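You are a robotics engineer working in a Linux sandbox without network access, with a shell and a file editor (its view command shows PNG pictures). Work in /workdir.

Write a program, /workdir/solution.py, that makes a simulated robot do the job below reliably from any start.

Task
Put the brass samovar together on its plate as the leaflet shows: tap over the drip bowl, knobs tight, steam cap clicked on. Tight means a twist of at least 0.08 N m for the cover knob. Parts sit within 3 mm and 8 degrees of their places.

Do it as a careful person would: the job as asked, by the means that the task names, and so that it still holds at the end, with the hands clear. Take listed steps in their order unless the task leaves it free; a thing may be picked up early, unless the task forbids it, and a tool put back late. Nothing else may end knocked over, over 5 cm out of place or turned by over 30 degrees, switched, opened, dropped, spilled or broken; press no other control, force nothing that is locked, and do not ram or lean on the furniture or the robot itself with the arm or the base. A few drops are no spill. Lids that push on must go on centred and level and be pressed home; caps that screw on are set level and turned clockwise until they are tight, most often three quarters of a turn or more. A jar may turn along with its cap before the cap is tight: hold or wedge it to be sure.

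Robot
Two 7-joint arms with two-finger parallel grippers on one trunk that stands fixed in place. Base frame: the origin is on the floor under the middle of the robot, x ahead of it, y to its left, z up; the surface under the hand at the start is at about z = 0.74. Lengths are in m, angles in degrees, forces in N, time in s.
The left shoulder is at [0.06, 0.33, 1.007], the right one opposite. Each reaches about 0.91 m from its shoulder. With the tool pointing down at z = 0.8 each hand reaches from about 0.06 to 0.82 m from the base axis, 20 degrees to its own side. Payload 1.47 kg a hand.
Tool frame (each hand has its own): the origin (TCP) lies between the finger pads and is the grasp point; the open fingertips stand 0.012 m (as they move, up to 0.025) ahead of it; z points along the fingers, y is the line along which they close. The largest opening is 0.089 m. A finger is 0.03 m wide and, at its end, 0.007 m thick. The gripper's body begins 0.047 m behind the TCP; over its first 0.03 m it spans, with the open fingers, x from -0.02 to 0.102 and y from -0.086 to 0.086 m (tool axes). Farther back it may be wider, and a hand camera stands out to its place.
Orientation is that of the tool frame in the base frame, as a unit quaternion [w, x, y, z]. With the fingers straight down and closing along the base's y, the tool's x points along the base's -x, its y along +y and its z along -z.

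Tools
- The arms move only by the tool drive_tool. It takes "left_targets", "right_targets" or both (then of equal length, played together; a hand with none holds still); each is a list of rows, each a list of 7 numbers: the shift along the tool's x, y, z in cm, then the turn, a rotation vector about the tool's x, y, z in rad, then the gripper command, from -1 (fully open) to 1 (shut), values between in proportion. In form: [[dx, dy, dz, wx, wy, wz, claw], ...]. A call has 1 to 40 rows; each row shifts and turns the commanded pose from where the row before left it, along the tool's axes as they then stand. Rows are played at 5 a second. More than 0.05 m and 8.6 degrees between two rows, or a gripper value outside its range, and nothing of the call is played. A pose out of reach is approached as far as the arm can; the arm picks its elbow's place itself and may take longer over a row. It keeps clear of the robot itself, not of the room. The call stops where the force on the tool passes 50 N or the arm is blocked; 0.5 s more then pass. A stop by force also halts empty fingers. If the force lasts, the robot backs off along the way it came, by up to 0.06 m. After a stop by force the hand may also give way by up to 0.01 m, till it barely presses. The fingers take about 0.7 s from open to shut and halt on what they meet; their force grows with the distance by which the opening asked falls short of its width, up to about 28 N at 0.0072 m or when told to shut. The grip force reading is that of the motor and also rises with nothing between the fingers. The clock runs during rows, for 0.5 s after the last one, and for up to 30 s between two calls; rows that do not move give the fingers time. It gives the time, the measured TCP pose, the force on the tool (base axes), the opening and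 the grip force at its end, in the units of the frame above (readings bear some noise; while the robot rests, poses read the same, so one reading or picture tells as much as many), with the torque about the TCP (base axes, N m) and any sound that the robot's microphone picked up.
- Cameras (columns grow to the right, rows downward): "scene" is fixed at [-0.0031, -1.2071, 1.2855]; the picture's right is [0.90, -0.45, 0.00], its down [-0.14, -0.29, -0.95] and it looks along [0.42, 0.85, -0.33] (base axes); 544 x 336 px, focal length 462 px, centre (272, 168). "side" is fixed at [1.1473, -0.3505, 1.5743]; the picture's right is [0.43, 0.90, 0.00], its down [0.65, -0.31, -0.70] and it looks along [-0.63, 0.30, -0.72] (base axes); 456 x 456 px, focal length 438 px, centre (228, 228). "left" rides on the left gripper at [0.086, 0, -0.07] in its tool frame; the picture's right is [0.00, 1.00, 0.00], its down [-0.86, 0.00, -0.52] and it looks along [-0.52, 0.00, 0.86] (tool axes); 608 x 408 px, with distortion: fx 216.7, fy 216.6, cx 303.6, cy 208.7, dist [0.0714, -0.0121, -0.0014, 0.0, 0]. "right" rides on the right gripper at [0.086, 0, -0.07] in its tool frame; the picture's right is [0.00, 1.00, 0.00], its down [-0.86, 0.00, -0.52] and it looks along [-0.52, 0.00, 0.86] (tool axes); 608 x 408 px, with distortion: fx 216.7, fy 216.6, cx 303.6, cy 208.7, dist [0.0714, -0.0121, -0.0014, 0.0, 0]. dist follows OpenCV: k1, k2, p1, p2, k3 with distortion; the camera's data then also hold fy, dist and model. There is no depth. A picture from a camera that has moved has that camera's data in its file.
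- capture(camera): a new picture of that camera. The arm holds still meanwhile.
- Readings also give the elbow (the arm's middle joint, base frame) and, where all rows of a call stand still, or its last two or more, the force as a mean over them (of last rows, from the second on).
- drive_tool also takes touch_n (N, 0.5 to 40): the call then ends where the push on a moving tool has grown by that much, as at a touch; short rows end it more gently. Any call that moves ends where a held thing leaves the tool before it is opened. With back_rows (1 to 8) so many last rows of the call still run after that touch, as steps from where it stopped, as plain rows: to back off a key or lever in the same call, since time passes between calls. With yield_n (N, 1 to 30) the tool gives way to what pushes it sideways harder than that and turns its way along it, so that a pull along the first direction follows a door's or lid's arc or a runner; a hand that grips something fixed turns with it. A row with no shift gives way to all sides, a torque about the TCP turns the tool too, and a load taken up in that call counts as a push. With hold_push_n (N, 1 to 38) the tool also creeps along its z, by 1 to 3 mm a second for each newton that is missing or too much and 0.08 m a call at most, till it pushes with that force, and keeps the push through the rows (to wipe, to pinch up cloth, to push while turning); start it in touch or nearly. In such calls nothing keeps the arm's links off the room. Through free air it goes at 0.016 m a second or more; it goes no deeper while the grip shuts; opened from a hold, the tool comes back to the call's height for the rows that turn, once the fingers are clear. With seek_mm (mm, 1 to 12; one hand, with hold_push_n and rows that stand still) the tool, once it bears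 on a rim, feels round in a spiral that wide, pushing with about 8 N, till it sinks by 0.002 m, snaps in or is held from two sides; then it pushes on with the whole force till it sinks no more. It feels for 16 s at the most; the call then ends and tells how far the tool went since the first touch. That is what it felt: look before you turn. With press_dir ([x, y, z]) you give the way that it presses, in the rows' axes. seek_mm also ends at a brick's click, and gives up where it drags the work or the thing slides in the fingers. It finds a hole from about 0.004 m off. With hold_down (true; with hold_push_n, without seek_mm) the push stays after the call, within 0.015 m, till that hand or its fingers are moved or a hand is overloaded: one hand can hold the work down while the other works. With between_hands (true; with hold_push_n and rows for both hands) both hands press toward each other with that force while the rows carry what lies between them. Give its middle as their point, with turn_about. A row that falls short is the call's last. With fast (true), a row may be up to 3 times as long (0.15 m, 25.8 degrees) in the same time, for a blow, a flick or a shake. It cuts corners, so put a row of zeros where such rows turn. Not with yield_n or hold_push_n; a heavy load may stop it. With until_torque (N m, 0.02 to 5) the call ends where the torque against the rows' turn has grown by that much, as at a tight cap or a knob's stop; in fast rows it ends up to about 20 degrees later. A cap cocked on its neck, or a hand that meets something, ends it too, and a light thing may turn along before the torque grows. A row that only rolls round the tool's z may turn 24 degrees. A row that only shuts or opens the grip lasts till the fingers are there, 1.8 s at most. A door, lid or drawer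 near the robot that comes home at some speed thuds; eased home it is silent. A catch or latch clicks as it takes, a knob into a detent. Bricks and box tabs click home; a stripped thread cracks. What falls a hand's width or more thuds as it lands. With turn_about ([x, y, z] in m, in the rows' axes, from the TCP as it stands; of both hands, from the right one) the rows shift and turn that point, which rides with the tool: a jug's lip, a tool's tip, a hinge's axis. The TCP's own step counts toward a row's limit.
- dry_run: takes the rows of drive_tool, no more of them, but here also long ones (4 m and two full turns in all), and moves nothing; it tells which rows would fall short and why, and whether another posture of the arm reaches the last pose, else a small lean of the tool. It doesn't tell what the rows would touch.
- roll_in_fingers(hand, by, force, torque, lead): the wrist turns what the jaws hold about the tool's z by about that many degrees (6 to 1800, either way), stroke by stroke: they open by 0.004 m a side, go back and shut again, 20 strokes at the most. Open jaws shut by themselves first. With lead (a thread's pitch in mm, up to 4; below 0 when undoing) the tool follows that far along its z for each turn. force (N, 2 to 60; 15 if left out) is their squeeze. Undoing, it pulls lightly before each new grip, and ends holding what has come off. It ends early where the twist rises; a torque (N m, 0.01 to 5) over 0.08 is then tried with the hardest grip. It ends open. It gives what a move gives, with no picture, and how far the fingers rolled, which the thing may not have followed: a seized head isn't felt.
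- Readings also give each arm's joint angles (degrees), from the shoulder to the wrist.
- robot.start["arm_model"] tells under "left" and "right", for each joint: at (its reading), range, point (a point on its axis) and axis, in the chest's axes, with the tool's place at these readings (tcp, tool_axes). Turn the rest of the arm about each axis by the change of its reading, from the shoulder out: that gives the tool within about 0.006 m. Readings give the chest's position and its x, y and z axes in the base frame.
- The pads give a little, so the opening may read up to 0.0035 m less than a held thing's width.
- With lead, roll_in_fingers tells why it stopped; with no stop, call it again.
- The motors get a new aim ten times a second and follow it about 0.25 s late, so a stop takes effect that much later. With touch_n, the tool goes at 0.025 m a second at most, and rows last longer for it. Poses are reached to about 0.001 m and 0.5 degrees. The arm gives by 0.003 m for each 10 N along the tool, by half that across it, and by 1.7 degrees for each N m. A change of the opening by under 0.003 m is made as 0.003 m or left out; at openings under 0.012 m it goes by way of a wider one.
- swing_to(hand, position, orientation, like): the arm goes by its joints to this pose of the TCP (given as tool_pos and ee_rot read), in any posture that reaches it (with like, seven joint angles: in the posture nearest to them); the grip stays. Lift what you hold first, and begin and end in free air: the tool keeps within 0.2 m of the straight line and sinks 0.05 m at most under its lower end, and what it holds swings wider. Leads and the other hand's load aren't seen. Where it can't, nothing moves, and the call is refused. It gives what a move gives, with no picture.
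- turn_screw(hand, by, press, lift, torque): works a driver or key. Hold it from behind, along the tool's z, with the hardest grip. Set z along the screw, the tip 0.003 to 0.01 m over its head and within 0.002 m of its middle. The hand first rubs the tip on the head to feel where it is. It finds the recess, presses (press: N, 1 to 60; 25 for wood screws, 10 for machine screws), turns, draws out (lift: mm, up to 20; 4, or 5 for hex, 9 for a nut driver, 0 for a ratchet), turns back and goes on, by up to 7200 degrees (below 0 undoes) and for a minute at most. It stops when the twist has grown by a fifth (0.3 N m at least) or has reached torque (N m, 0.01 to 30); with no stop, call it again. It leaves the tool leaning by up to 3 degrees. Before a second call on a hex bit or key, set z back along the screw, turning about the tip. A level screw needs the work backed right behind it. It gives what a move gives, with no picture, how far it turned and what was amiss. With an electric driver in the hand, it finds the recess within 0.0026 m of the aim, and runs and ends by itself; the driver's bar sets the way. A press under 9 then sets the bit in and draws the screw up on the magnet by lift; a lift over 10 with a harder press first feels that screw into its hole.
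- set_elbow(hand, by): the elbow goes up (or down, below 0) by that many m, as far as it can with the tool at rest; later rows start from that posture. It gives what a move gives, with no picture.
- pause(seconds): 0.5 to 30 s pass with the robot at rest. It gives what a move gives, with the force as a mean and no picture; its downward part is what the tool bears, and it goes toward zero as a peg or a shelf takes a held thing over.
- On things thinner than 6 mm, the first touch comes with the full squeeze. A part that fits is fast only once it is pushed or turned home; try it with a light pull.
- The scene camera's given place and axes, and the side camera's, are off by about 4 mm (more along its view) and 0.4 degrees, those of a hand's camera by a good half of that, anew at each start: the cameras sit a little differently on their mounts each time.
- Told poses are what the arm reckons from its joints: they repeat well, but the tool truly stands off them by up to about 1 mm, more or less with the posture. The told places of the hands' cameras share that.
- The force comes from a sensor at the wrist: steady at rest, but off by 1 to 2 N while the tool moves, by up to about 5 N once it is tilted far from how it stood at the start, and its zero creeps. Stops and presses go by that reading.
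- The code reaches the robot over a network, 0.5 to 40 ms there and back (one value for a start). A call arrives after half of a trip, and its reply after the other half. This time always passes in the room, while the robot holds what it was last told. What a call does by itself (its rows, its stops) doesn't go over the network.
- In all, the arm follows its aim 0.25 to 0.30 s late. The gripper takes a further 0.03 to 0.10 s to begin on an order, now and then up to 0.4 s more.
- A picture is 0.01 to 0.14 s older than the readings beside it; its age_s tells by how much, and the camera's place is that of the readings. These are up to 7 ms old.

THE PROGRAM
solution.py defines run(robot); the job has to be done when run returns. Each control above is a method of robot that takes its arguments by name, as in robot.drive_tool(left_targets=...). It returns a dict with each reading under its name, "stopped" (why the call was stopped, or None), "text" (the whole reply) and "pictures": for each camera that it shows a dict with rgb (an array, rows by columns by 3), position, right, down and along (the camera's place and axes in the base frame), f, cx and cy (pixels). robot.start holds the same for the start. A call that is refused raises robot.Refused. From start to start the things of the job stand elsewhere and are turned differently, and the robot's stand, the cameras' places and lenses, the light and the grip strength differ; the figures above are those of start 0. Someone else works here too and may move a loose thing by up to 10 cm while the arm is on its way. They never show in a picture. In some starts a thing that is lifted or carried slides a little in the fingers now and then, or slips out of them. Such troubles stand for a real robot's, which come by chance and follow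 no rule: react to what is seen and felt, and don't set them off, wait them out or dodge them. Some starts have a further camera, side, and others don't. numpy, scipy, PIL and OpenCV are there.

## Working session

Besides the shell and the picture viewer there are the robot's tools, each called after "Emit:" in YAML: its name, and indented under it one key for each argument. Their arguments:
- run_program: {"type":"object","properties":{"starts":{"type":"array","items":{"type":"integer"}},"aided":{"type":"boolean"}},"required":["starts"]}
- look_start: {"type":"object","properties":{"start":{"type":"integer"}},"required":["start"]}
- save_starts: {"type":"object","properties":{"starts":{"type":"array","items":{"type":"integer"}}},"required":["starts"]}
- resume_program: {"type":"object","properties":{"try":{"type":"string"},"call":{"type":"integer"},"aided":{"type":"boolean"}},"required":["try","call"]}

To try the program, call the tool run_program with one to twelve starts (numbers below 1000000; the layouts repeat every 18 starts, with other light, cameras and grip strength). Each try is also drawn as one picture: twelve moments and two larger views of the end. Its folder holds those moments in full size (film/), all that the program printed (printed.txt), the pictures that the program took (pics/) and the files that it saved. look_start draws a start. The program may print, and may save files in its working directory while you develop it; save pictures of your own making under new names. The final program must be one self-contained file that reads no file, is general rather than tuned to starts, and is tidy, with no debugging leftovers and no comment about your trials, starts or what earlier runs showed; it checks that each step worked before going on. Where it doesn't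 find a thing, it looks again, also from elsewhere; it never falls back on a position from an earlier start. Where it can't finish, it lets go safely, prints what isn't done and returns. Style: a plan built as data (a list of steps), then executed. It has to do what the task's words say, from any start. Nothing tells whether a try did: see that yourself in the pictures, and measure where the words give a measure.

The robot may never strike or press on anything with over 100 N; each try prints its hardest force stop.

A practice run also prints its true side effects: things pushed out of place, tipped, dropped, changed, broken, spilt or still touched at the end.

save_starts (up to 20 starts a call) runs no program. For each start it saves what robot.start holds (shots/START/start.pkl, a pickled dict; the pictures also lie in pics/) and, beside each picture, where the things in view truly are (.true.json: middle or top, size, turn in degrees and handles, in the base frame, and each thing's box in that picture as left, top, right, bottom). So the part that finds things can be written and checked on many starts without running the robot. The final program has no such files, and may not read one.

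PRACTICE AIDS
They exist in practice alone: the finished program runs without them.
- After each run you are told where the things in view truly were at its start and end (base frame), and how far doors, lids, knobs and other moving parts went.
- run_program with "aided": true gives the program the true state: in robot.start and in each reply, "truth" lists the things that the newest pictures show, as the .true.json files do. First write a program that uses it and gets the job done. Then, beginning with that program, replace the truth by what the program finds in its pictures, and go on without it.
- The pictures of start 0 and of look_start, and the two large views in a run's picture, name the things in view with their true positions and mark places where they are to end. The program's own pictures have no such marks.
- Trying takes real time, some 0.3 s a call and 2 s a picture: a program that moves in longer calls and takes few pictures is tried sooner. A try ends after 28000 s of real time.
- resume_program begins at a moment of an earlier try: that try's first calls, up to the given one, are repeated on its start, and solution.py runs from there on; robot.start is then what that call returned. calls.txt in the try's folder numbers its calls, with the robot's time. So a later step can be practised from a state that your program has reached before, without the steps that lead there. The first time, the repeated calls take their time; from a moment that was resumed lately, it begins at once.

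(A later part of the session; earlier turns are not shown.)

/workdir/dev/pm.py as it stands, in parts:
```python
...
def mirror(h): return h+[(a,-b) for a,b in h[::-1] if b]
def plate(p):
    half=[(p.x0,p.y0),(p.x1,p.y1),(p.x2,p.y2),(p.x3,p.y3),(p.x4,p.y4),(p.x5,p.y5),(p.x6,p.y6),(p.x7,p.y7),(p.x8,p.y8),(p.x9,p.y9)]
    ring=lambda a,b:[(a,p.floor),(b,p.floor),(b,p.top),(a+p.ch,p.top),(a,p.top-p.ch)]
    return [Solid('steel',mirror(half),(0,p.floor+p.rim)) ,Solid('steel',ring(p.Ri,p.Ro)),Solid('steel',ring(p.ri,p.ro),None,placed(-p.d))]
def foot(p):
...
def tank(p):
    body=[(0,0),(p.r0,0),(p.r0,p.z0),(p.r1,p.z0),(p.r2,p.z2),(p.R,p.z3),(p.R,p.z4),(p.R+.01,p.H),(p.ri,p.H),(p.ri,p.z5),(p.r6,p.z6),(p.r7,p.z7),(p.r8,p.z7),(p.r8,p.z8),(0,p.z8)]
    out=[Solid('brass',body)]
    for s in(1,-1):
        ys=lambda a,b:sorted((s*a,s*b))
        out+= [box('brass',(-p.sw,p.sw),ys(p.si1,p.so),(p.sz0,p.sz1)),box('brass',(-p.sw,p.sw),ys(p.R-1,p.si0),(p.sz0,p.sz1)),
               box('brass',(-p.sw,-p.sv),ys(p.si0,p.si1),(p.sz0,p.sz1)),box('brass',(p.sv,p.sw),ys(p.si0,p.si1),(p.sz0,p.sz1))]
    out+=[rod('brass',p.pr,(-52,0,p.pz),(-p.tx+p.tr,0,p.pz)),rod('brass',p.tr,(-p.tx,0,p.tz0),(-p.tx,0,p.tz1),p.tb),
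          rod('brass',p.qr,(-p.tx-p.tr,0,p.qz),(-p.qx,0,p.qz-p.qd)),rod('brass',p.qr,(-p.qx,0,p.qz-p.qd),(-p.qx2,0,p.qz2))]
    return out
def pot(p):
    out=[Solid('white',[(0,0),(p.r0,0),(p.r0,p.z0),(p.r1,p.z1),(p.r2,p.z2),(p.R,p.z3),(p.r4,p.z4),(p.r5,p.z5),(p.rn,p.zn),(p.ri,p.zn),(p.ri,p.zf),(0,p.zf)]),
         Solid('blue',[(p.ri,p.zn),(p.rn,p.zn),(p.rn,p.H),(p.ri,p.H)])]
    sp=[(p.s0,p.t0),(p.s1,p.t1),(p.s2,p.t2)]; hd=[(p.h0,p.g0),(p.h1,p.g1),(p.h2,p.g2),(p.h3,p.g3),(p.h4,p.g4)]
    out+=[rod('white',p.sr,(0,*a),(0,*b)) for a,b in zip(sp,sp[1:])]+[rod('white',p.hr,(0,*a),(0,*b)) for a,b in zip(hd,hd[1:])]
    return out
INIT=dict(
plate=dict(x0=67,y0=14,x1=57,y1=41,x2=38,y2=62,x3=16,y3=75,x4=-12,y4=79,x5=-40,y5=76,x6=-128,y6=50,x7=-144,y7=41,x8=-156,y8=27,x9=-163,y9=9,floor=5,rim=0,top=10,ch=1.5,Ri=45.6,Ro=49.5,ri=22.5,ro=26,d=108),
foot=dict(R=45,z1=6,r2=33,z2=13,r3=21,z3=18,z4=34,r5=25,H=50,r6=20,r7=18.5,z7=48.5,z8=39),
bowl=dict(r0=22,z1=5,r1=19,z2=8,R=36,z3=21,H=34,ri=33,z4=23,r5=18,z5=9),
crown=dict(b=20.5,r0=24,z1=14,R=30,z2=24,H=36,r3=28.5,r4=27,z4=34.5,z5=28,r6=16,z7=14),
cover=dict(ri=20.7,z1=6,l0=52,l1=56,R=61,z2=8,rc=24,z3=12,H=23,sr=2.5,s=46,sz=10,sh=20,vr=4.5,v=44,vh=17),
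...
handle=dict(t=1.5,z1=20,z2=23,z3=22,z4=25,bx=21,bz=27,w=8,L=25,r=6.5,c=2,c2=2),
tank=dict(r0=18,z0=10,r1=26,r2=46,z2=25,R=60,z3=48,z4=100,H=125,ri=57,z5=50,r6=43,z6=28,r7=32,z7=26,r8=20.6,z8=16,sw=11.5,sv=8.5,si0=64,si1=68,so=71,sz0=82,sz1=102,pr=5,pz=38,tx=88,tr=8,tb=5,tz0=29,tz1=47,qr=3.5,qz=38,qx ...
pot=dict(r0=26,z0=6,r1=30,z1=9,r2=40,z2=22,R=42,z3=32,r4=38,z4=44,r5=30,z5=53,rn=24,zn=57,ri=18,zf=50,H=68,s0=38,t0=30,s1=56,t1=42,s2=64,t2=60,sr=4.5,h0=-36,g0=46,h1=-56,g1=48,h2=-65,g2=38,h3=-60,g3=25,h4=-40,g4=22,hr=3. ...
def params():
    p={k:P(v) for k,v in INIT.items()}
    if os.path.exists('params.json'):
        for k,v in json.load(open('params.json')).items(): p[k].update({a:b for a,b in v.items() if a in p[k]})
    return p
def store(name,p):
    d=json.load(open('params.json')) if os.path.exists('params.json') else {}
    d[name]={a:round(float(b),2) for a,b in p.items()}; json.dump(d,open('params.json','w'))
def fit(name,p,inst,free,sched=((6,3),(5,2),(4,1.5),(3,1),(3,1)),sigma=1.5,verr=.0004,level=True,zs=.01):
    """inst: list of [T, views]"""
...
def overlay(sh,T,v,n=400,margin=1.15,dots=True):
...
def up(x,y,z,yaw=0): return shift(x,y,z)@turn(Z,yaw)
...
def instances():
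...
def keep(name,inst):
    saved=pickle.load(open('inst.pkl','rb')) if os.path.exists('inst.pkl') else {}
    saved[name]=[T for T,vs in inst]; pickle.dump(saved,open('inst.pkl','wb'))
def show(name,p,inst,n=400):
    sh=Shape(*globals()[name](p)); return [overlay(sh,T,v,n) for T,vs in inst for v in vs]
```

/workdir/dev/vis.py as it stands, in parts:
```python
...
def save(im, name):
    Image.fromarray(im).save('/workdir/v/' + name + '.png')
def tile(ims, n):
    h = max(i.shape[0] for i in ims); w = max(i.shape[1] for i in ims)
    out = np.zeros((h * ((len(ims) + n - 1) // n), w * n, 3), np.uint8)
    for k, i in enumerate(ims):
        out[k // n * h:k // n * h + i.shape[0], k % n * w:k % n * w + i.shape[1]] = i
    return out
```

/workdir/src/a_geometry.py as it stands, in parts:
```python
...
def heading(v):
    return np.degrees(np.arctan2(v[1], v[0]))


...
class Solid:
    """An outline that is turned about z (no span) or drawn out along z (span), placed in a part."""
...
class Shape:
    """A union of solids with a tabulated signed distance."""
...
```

View /workdir/v/o1.png

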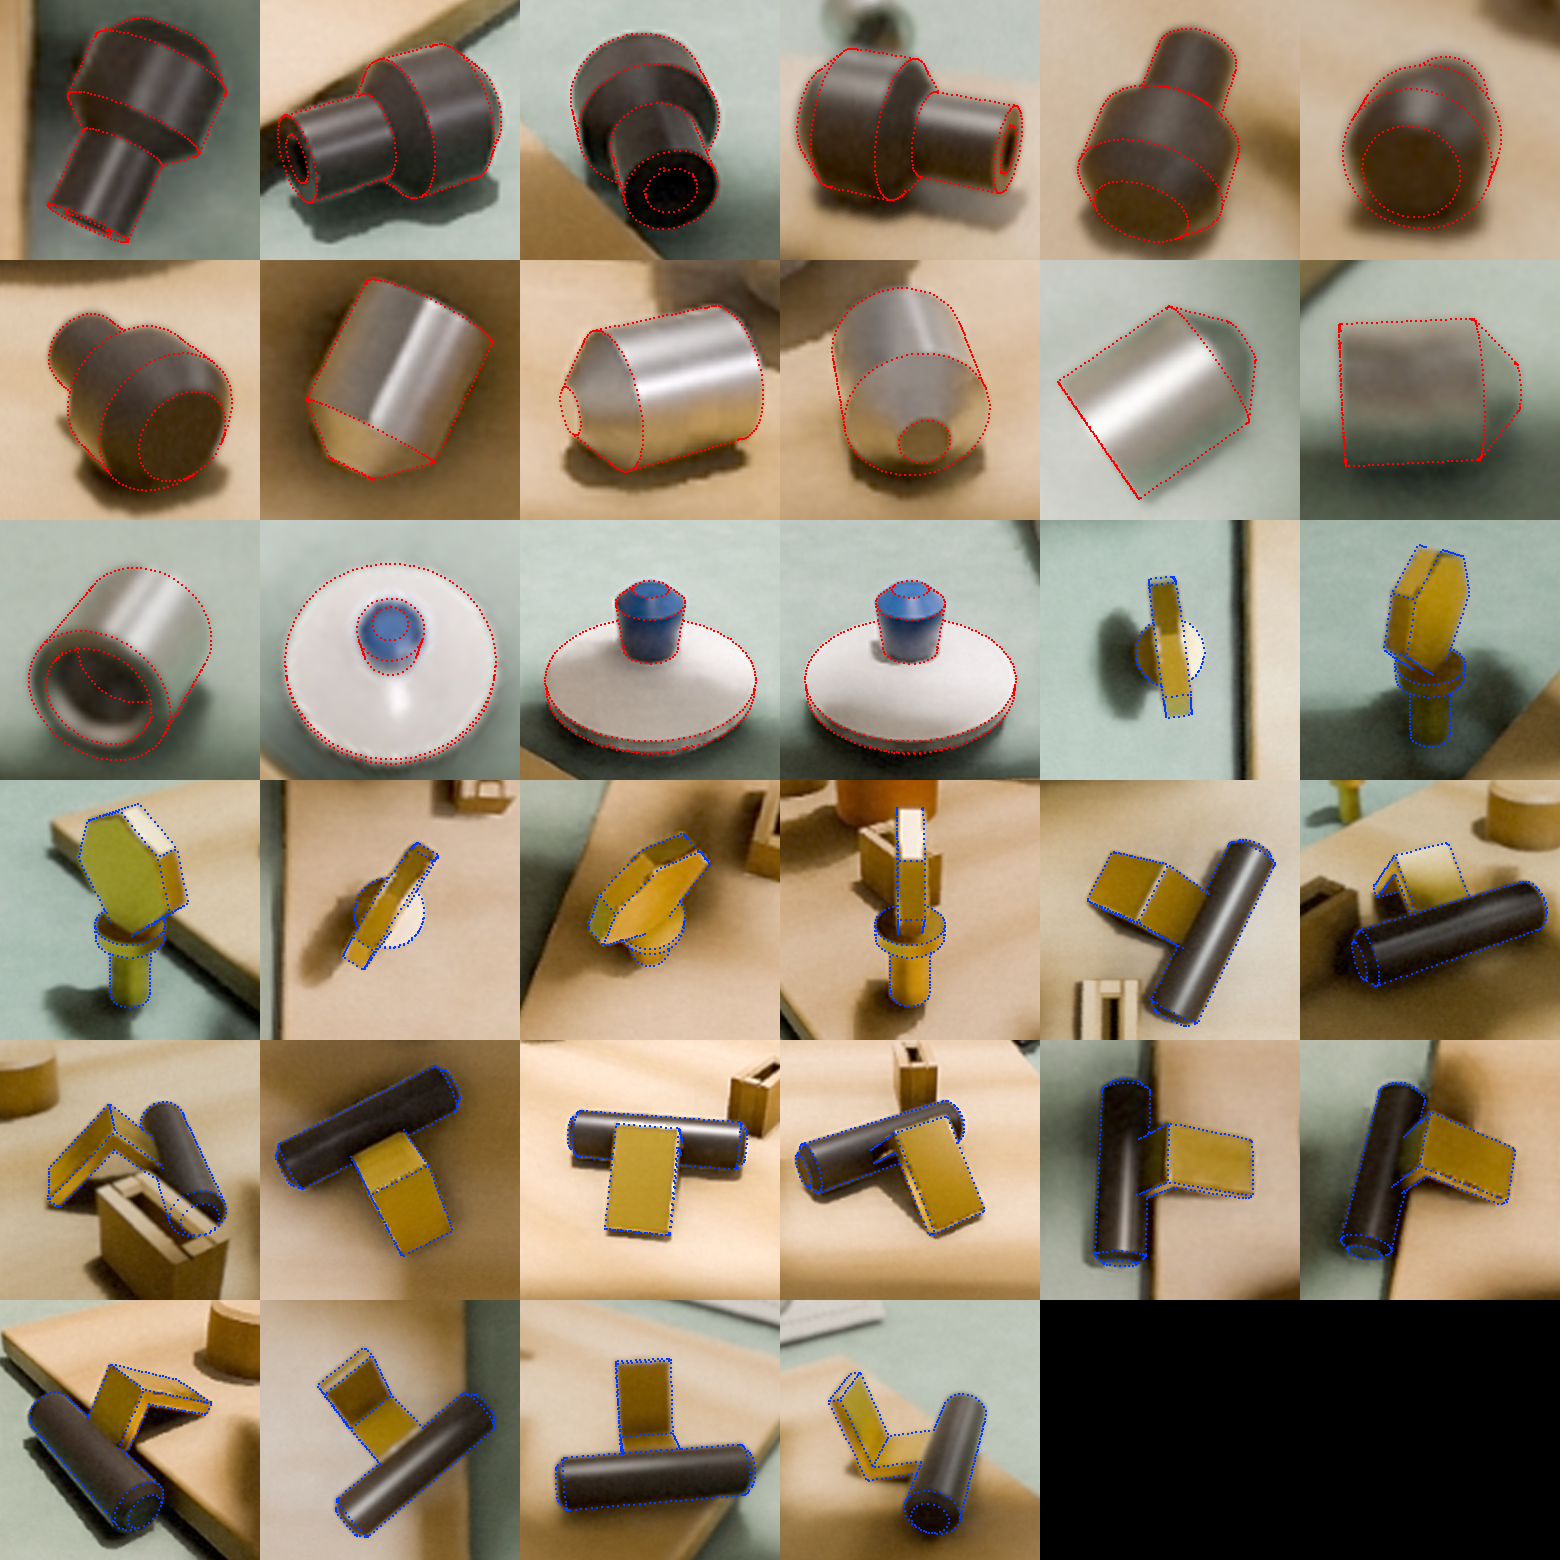

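```bash
cd /workdir/dev && cat > t5.py <<'E'
from pm import *
p=params(); I=instances(); ims=[]
p['tank'].update(pz=47,tz0=38,tz1=56,qz=46,qz2=30,sz0=85,sz1=106,R=59,ri=56)
I['tank'][0][0]=up(.685,.212,.74,87); I['tank'][1][0]=up(.564,.245,.752)
fit('tank',p['tank'],I['tank'],[],sched=((8,4),(6,3),(4,2)),zs=.0003)
ims=show('tank',p['tank'],I['tank'],520)
raw=[overlay(Shape(*tank(p['tank'])),T,v,520,dots=False) for T,vs in I['tank'] for v in vs]
save(tile(ims+raw[1:3]+raw[4:5],3),'o1'); keep('tank',I['tank']); store('tank',p['tank'])
E
python3 t5.py
```

```text
tank support 0.51 {}
     [0.6856 0.2122 0.7401] tilt 0.0 yaw 86.4
     [0.5665 0.2452 0.7524] tilt 0.0 yaw 1.0
```

View /workdir/v/o1.png

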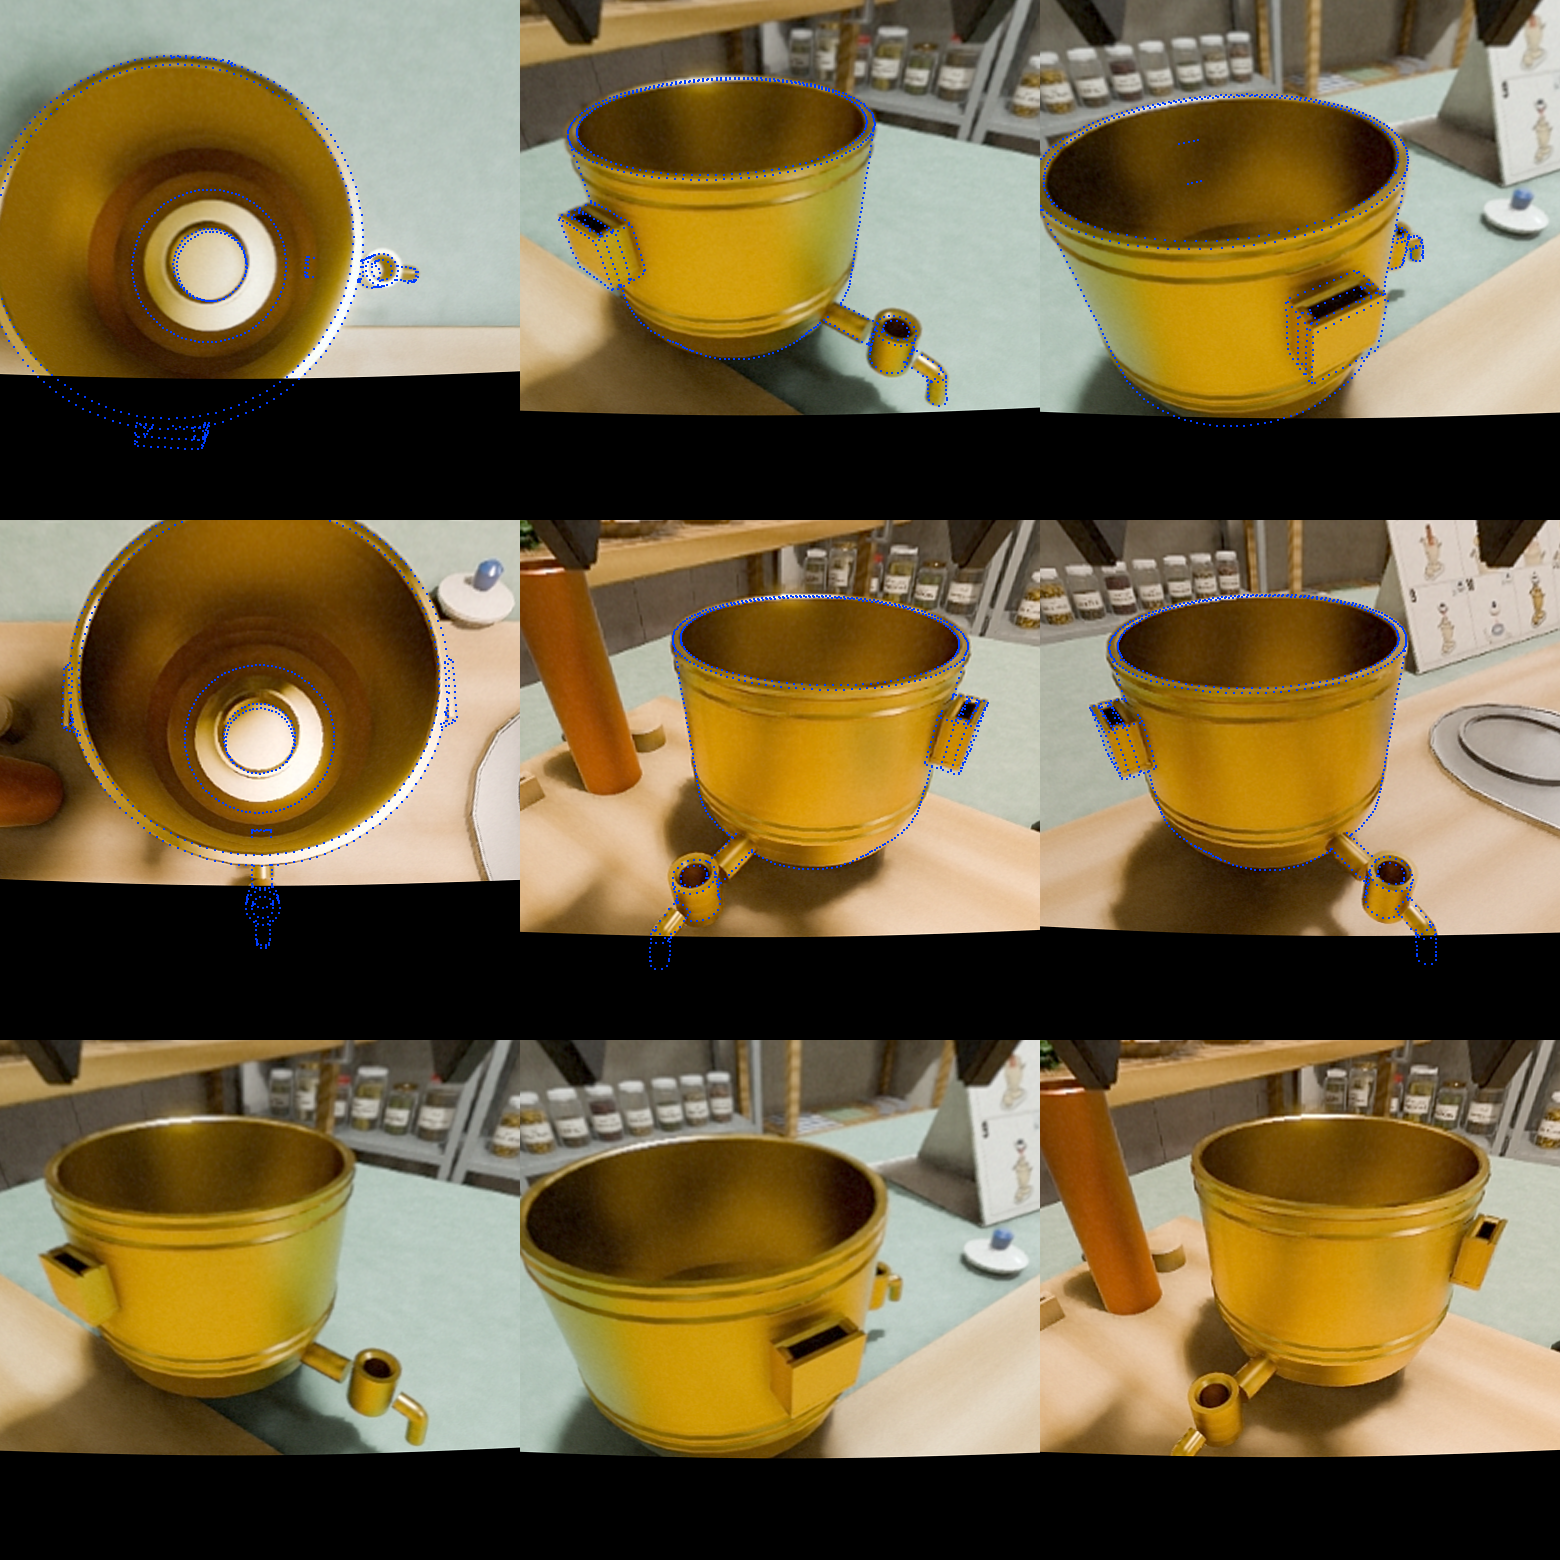

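```bash
cd /workdir/dev && python3 - <<'E'
s=open('pm.py').read()
s=s.replace("(p.r7,p.z7),(p.r8,p.z7),(p.r8,p.z8),(0,p.z8)]\n    out=[Solid('brass',body)]","(p.r7,p.z7),(p.r8+p.ch,p.z7),(p.r8,p.z7-p.ch),(p.r8,p.z8),(0,p.z8)]\n    out=[Solid('brass',body)]")
s=s.replace("tank=dict(r0=18,","tank=dict(ch=1.3,r0=18,")
s=s.replace("ys(p.R-1,p.si0)","ys(p.R-2,p.si0)").replace("rod('brass',p.pr,(-52,0,p.pz)","rod('brass',p.pr,(-56,0,p.pz)")
open('pm.py','w').write(s)
E
cat > t5.py <<'E'
from pm import *
p=params(); I=instances(); ims=[]
p['tank'].update(tr=9,tb=5.5,tz1=58,r7=29,R=58.5,ri=55)
fit('tank',p['tank'],I['tank'],'r2 z2 R z3 ri r7 z7 r8 z8 sw sv si0 si1 so sz0 sz1 pr pz tx tr tb tz0 tz1 qr qz qx qd qx2 qz2'.split(),sched=((5,2.5),(4,2),(4,1.5),(3,1),(3,1)),zs=.0003,sigma=2.5)
keep('tank',I['tank']); store('tank',p['tank'])
ims=show('tank',p['tank'],I['tank'],520)
p['cover'].update(INIT['cover']); p['cover'].update(ri=20.5,rc=24.6,s=46.4,sh=20.5,vr=5,v=43.5,vh=18,z2=8.5,z3=11)
for i,z in zip(I['cover'],(.752,.752)): i[0][2,3]=z
fit('cover',p['cover'],I['cover'],'ri z1 z2 rc z3 H sr s sh vr v vh'.split(),zs=.00005,sigma=2)
keep('cover',I['cover']); store('cover',p['cover'])
ims+=show('cover',p['cover'],I['cover'],520)[:3]
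save(tile(ims,3),'o1')
E
python3 t5.py
```

```text
tank support 0.60 {'r2': 54.3, 'z2': 35.4, 'R': 59.8, 'z3': 54.8, 'ri': 57.0, 'r7': 29.0, 'z7': 23.7, 'r8': 20.7, 'z8': 21.2, 'sw': 11.5, 'sv': 10.3, 'si0': 61.9, 'si1': 69.1, 'so': 71.0, 'sz0': 85.4, 'sz1': 106.0, 'pr': 5.8, 'pz': 44.7, 'tx': 89.0, 'tr': 9.4, 'tb': 7.0, 'tz0': 35.7, 'tz1': 57.7, 'qr': 3.9, 'qz': 45.2, 'qx': 109.4, 'qd': 2.5, 'qx2': 112.3, 'qz2': 28.3}
     [0.6864 0.2124 0.7397] tilt 0.0 yaw 86.7
     [0.5676 0.2453 0.7523] tilt 0.1 yaw 1.3
cover support 0.44 {'ri': 20.3, 'z1': 8.0, 'z2': 8.1, 'rc': 24.7, 'z3': 10.5, 'H': 23.2, 'sr': 2.3, 's': 46.5, 'sh': 20.3, 'vr': 4.9, 'v': 43.2, 'vh': 17.1}
     [ 0.3847 -0.197   0.752 ] tilt 0.1 yaw 17.0
     [ 0.3945 -0.1545  0.752 ] tilt 0.1 yaw 0.2
```

View /workdir/v/o1.png

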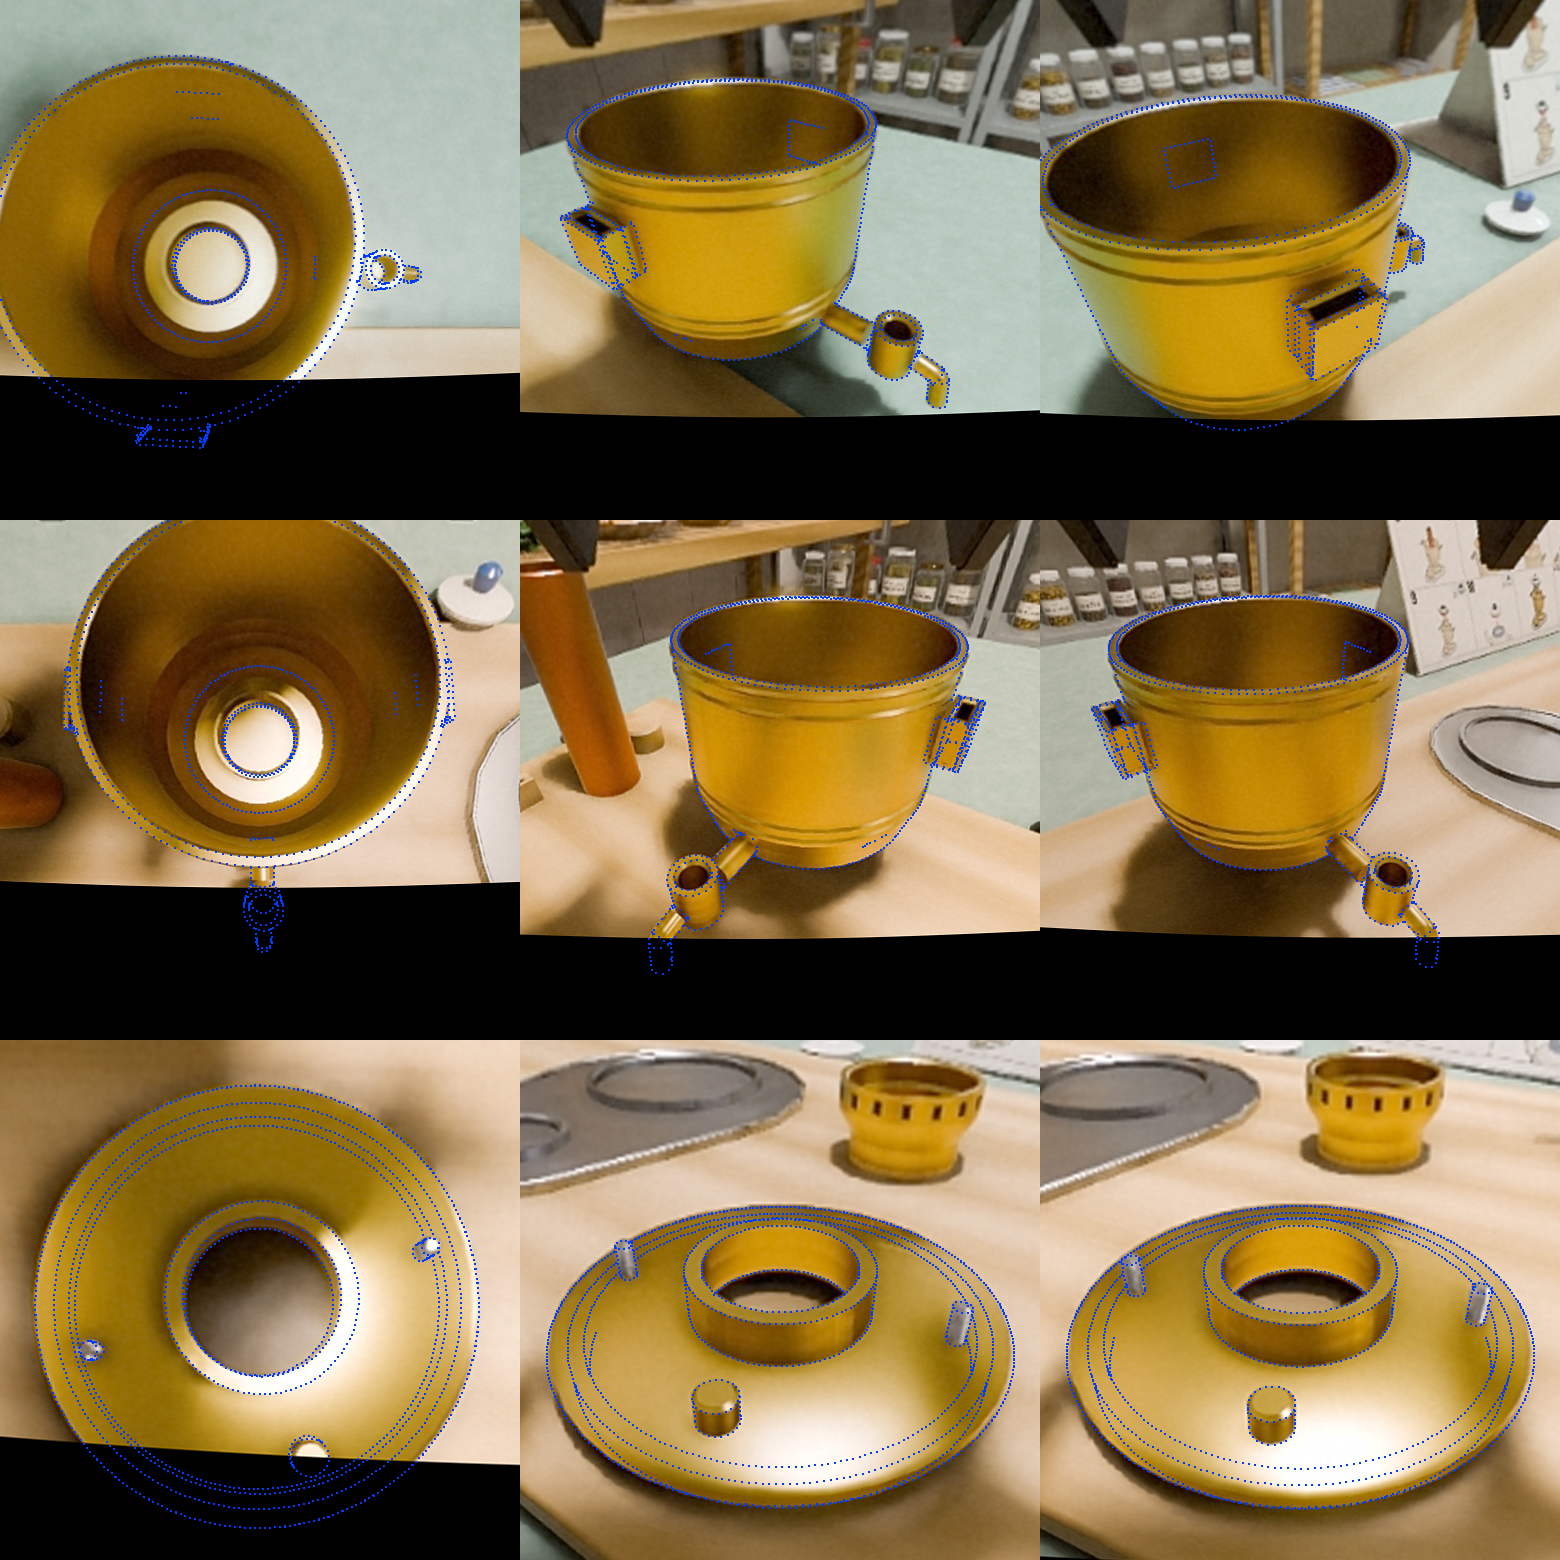

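```bash
cd /workdir/dev && cat > t6.py <<'E'
from pm import *
import io,contextlib
p=params(); I=instances(); ims=[]
def search(n,inst,cands):
    best=None
    for T in cands:
        b=io.StringIO(); J=[T,inst[1]]
        with contextlib.redirect_stdout(b): fit(n,p[n],[J],[],sched=((12,6),(8,4),(5,2.5)),zs=.0003)
        s=float(b.getvalue().split()[2])
        if best is None or s>best[0]: best=(s,J[0])
    inst[0]=best[1]; print(n,best[0],best[1][:3,3],heading(best[1][:3,0]))
search('pot',I['pot'][0],[up(.58+dx,-.305+dy,.752,a) for dx in(-.015,.015) for dy in(-.015,.015) for a in(10,)])
I['pot'][1][0][2,3]=.752
fit('pot',p['pot'],I['pot'],'r1 z1 r2 z2 z3 r4 z4 r5 z5 rn zn ri s0 t0 s1 t1 s2 t2 sr h0 g0 h1 g1 h2 g2 h3 g3 h4 g4 hr'.split(),zs=.0002,sigma=2.5,sched=((8,4),(6,3),(5,2),(4,1.5),(3,1),(3,1)))
keep('pot',I['pot']); store('pot',p['pot'])
ims=show('pot',p['pot'],I['pot'],400)+[overlay(Shape(*pot(p['pot'])),T,v,400,dots=False) for T,vs in I['pot'] for v in vs]
p['plate'].update(floor=4,top=10,ch=1,Ri=45.6,Ro=49,ri=22,ro=25.5)
for i in I['plate']: i[0][2,3]=.752
ims+=[overlay(Shape(*plate(p['plate'])),T,v,400,dots=False,margin=.9) for T,vs in I['plate'][:1] for v in vs]
ims+=[overlay(Shape(*plate(p['plate'])),T,v,400,margin=.9) for T,vs in I['plate'][:1] for v in vs]
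save(tile(ims,4),'o1')
E
python3 t6.py
```

```text
pot 0.29 [ 0.56628606 -0.28461713  0.7523748 ] 14.883256077720365
pot support 0.54 {'r1': 27.7, 'z1': 4.6, 'r2': 37.7, 'z2': 21.6, 'z3': 31.4, 'r4': 39.5, 'z4': 44.0, 'r5': 26.4, 'z5': 53.5, 'rn': 25.6, 'zn': 58.5, 'ri': 19.8, 's0': 38.8, 't0': 28.6, 's1': 54.3, 't1': 37.3, 's2': 62.1, 't2': 59.0, 'sr': 5.1, 'h0': -35.6, 'g0': 44.2, 'h1': -57.7, 'g1': 52.7, 'h2': -63.4, 'g2': 39.2, 'h3': -56.4, 'g3': 32.0, 'h4': -38.1, 'g4': 22.6, 'hr': 3.8}
     [ 0.5656 -0.2856  0.7522] tilt 0.0 yaw 14.5
     [ 0.5796 -0.2546  0.7519] tilt 0.0 yaw 10.2
```

View /workdir/v/o1.png

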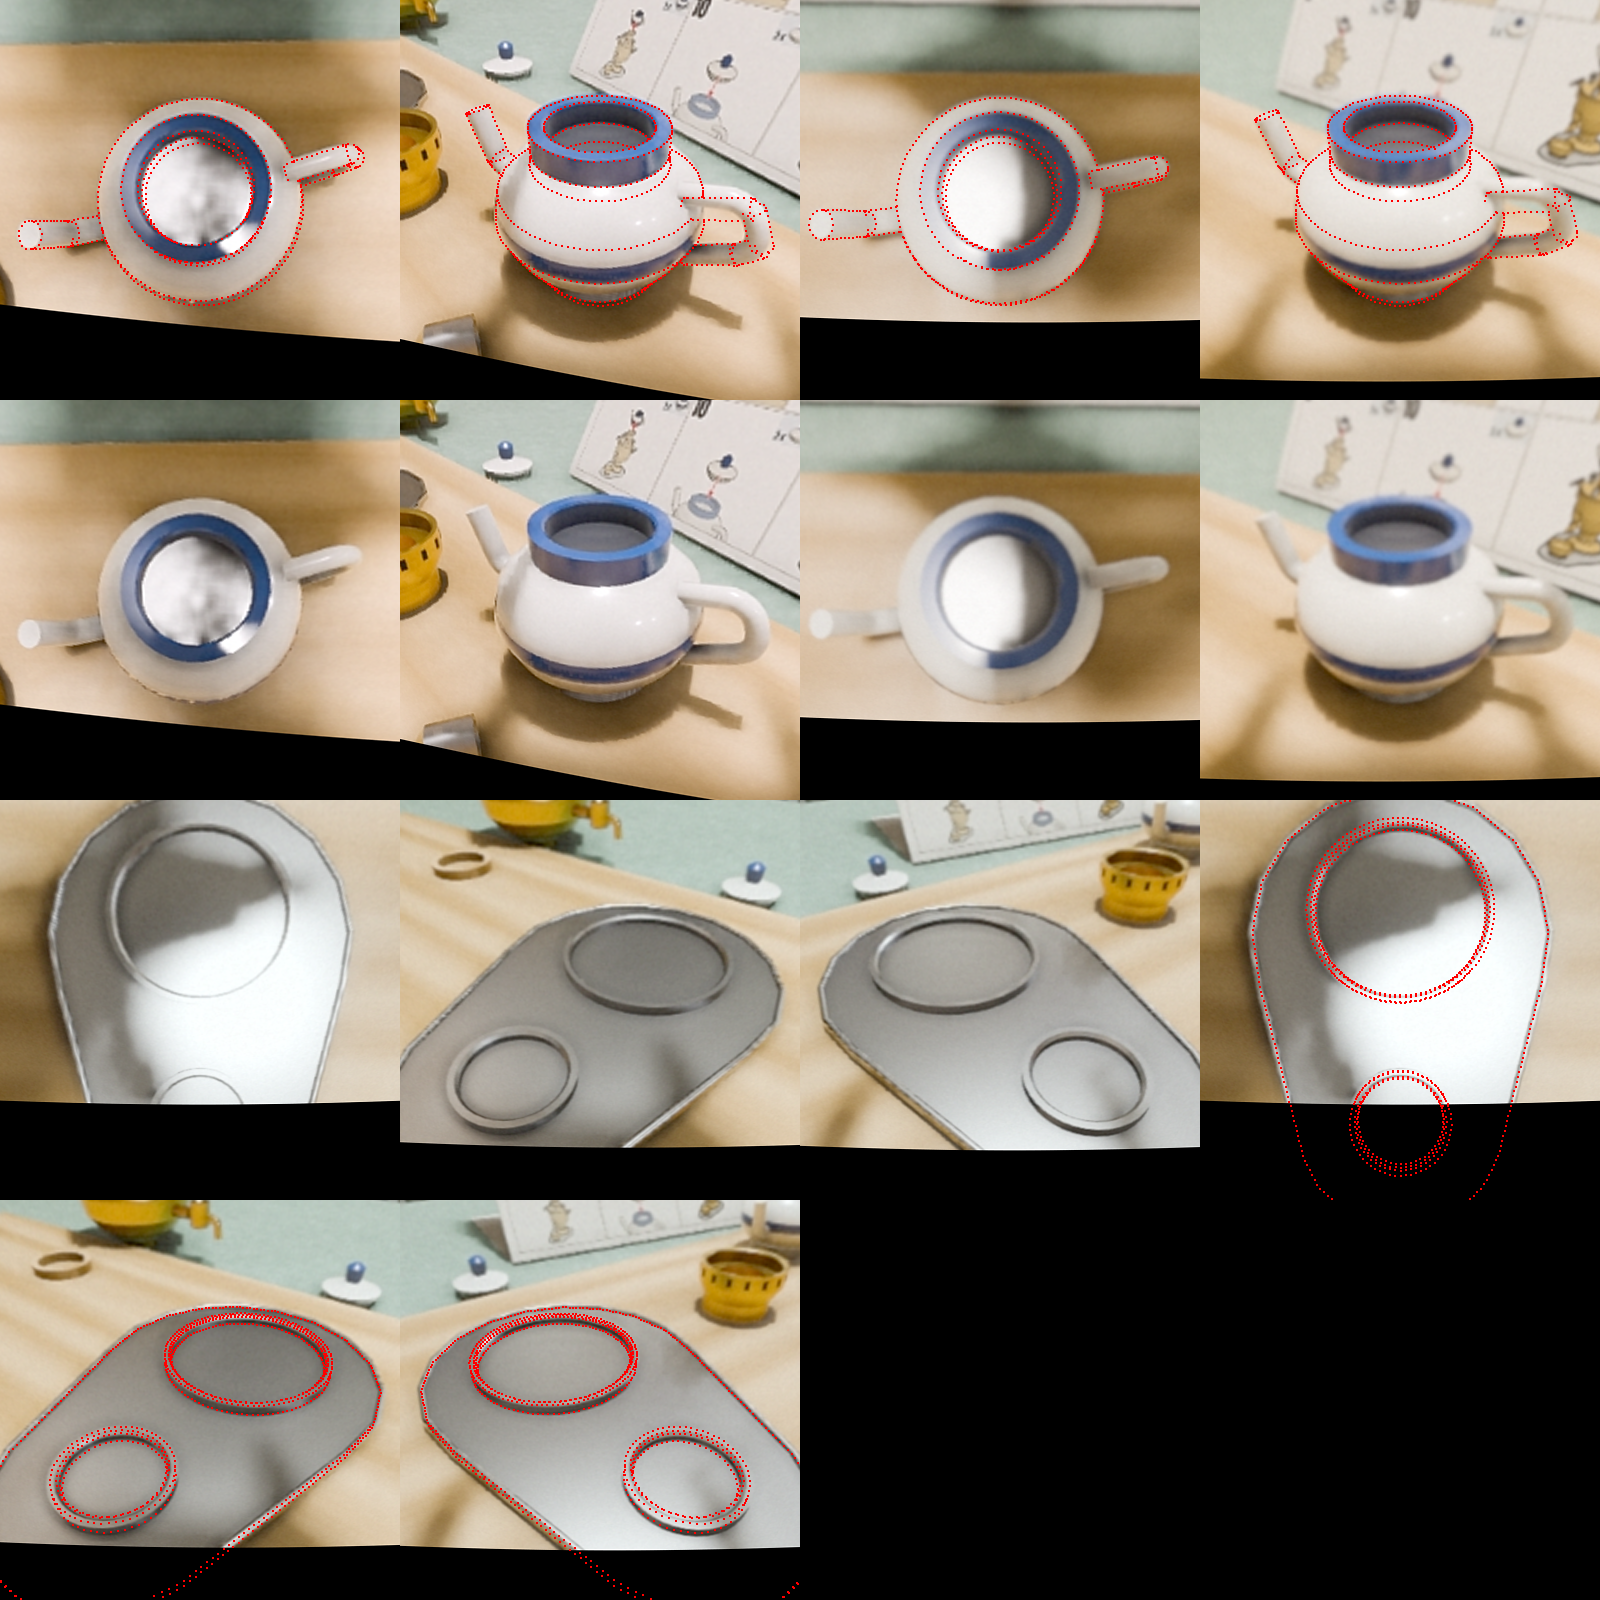

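```bash
cd /workdir/dev && python3 - <<'E'
s=open('pm.py').read()
a=s.index("    out=[Solid('white',[(0,0),(p.r0,0)"); b=s.index("    sp=[(p.s0")
s=s[:a]+"""    out=[Solid('white',[(0,0),(p.r0,0),(p.r0,p.z0),(p.q1,13),(p.q2,20),(p.q3,p.b0),(p.q4,p.b1),(p.q5,39),(p.q6,45),(p.q7,51),(p.rn,p.zn),(p.ri,p.zn),(36,35),(p.ri,10),(0,10)]),
         Solid('blue',[(p.ri,p.zn),(p.rn,p.zn),(p.rn,p.H),(p.ri,p.H)]),Solid('blue',[(38,p.b0),(p.q3+.3,p.b0),(p.q4+.3,p.b1),(38,p.b1)])]
"""+s[b:]
s=s.replace("pot=dict(r0=26,","pot=dict(q1=32,q2=37.5,q3=40.5,q4=42,q5=41,q6=38,q7=32,b0=26,b1=32,r0=26,")
s=s.replace("    return [Solid('steel',mirror(half),(0,p.floor+p.rim)) ,","    big=[(x+p.w*(x+40)/np.hypot(x+40,y*1.6),y+p.w*y*1.6/np.hypot(x+40,y*1.6)) for x,y in half]\n    return [Solid('steel',mirror(big),(0,p.floor+p.rim)) ,")
s=s.replace("plate=dict(","plate=dict(w=2,")
open('pm.py','w').write(s)
E
cat > t6.py <<'E'
from pm import *
p=params(); I=instances(); ims=[]
p['pot'].update(zn=55,rn=25,r0=25,z0=6,h1=-56,g1=47,h2=-65,g2=38,h3=-58,g3=24,h4=-38,g4=21)
fit('pot',p['pot'],I['pot'],'r0 z0 q1 q2 q3 q4 q5 q6 q7 b0 b1 rn zn ri s0 t0 s1 t1 s2 t2 sr h0 g0 h1 g1 h2 g2 h3 g3 h4 g4 hr'.split(),zs=.0002,sigma=1.5,sched=((5,2),(4,1.5),(3,1),(3,1)))
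keep('pot',I['pot']); store('pot',p['pot'])
ims=show('pot',p['pot'],I['pot'],400)
p['plate'].update(floor=3.5,top=8,ch=0.01,Ri=46,Ro=49.5,ri=22.5,ro=26)
for i in I['plate']: i[0][2,3]=.752
fit('plate',p['plate'],I['plate'],'w floor top Ri Ro ri ro d'.split(),zs=.0002,sigma=.7,sched=((3,1),(2,.8),(2,.7),(2,.7)))
keep('plate',I['plate']); store('plate',p['plate'])
ims+=show('plate',p['plate'],I['plate'],400)[1:5]
sh=Shape(*plate(p['plate']))
ims+=[overlay(sh,T,v,400,dots=False) for T,vs in I['plate'] for v in vs][1:5]
save(tile(ims,4),'o1')
E
python3 t6.py
```

```text
pot support 0.58 {'r0': 24.7, 'z0': 6.0, 'q1': 31.4, 'q2': 37.0, 'q3': 39.5, 'q4': 40.5, 'q5': 40.2, 'q6': 39.1, 'q7': 33.4, 'b0': 26.0, 'b1': 29.8, 'rn': 25.6, 'zn': 58.5, 'ri': 19.9, 's0': 39.0, 't0': 28.2, 's1': 53.7, 't1': 36.5, 's2': 62.1, 't2': 59.1, 'sr': 5.0, 'h0': -35.1, 'g0': 43.4, 'h1': -57.0, 'g1': 47.5, 'h2': -63.9, 'g2': 38.3, 'h3': -57.9, 'g3': 24.1, 'h4': -37.4, 'g4': 22.5, 'hr': 4.5}
     [ 0.5657 -0.2855  0.7521] tilt 0.0 yaw 14.7
     [ 0.5798 -0.2547  0.7518] tilt 0.0 yaw 10.7
plate support 0.60 {'w': 1.6, 'floor': 3.6, 'top': 7.7, 'Ri': 46.4, 'Ro': 49.4, 'ri': 22.3, 'ro': 26.5, 'd': 110.1}
     [ 0.5299 -0.0201  0.7518] tilt 0.0 yaw -0.2
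     [0.5322 0.0298 0.7521] tilt 0.0 yaw -0.2
```

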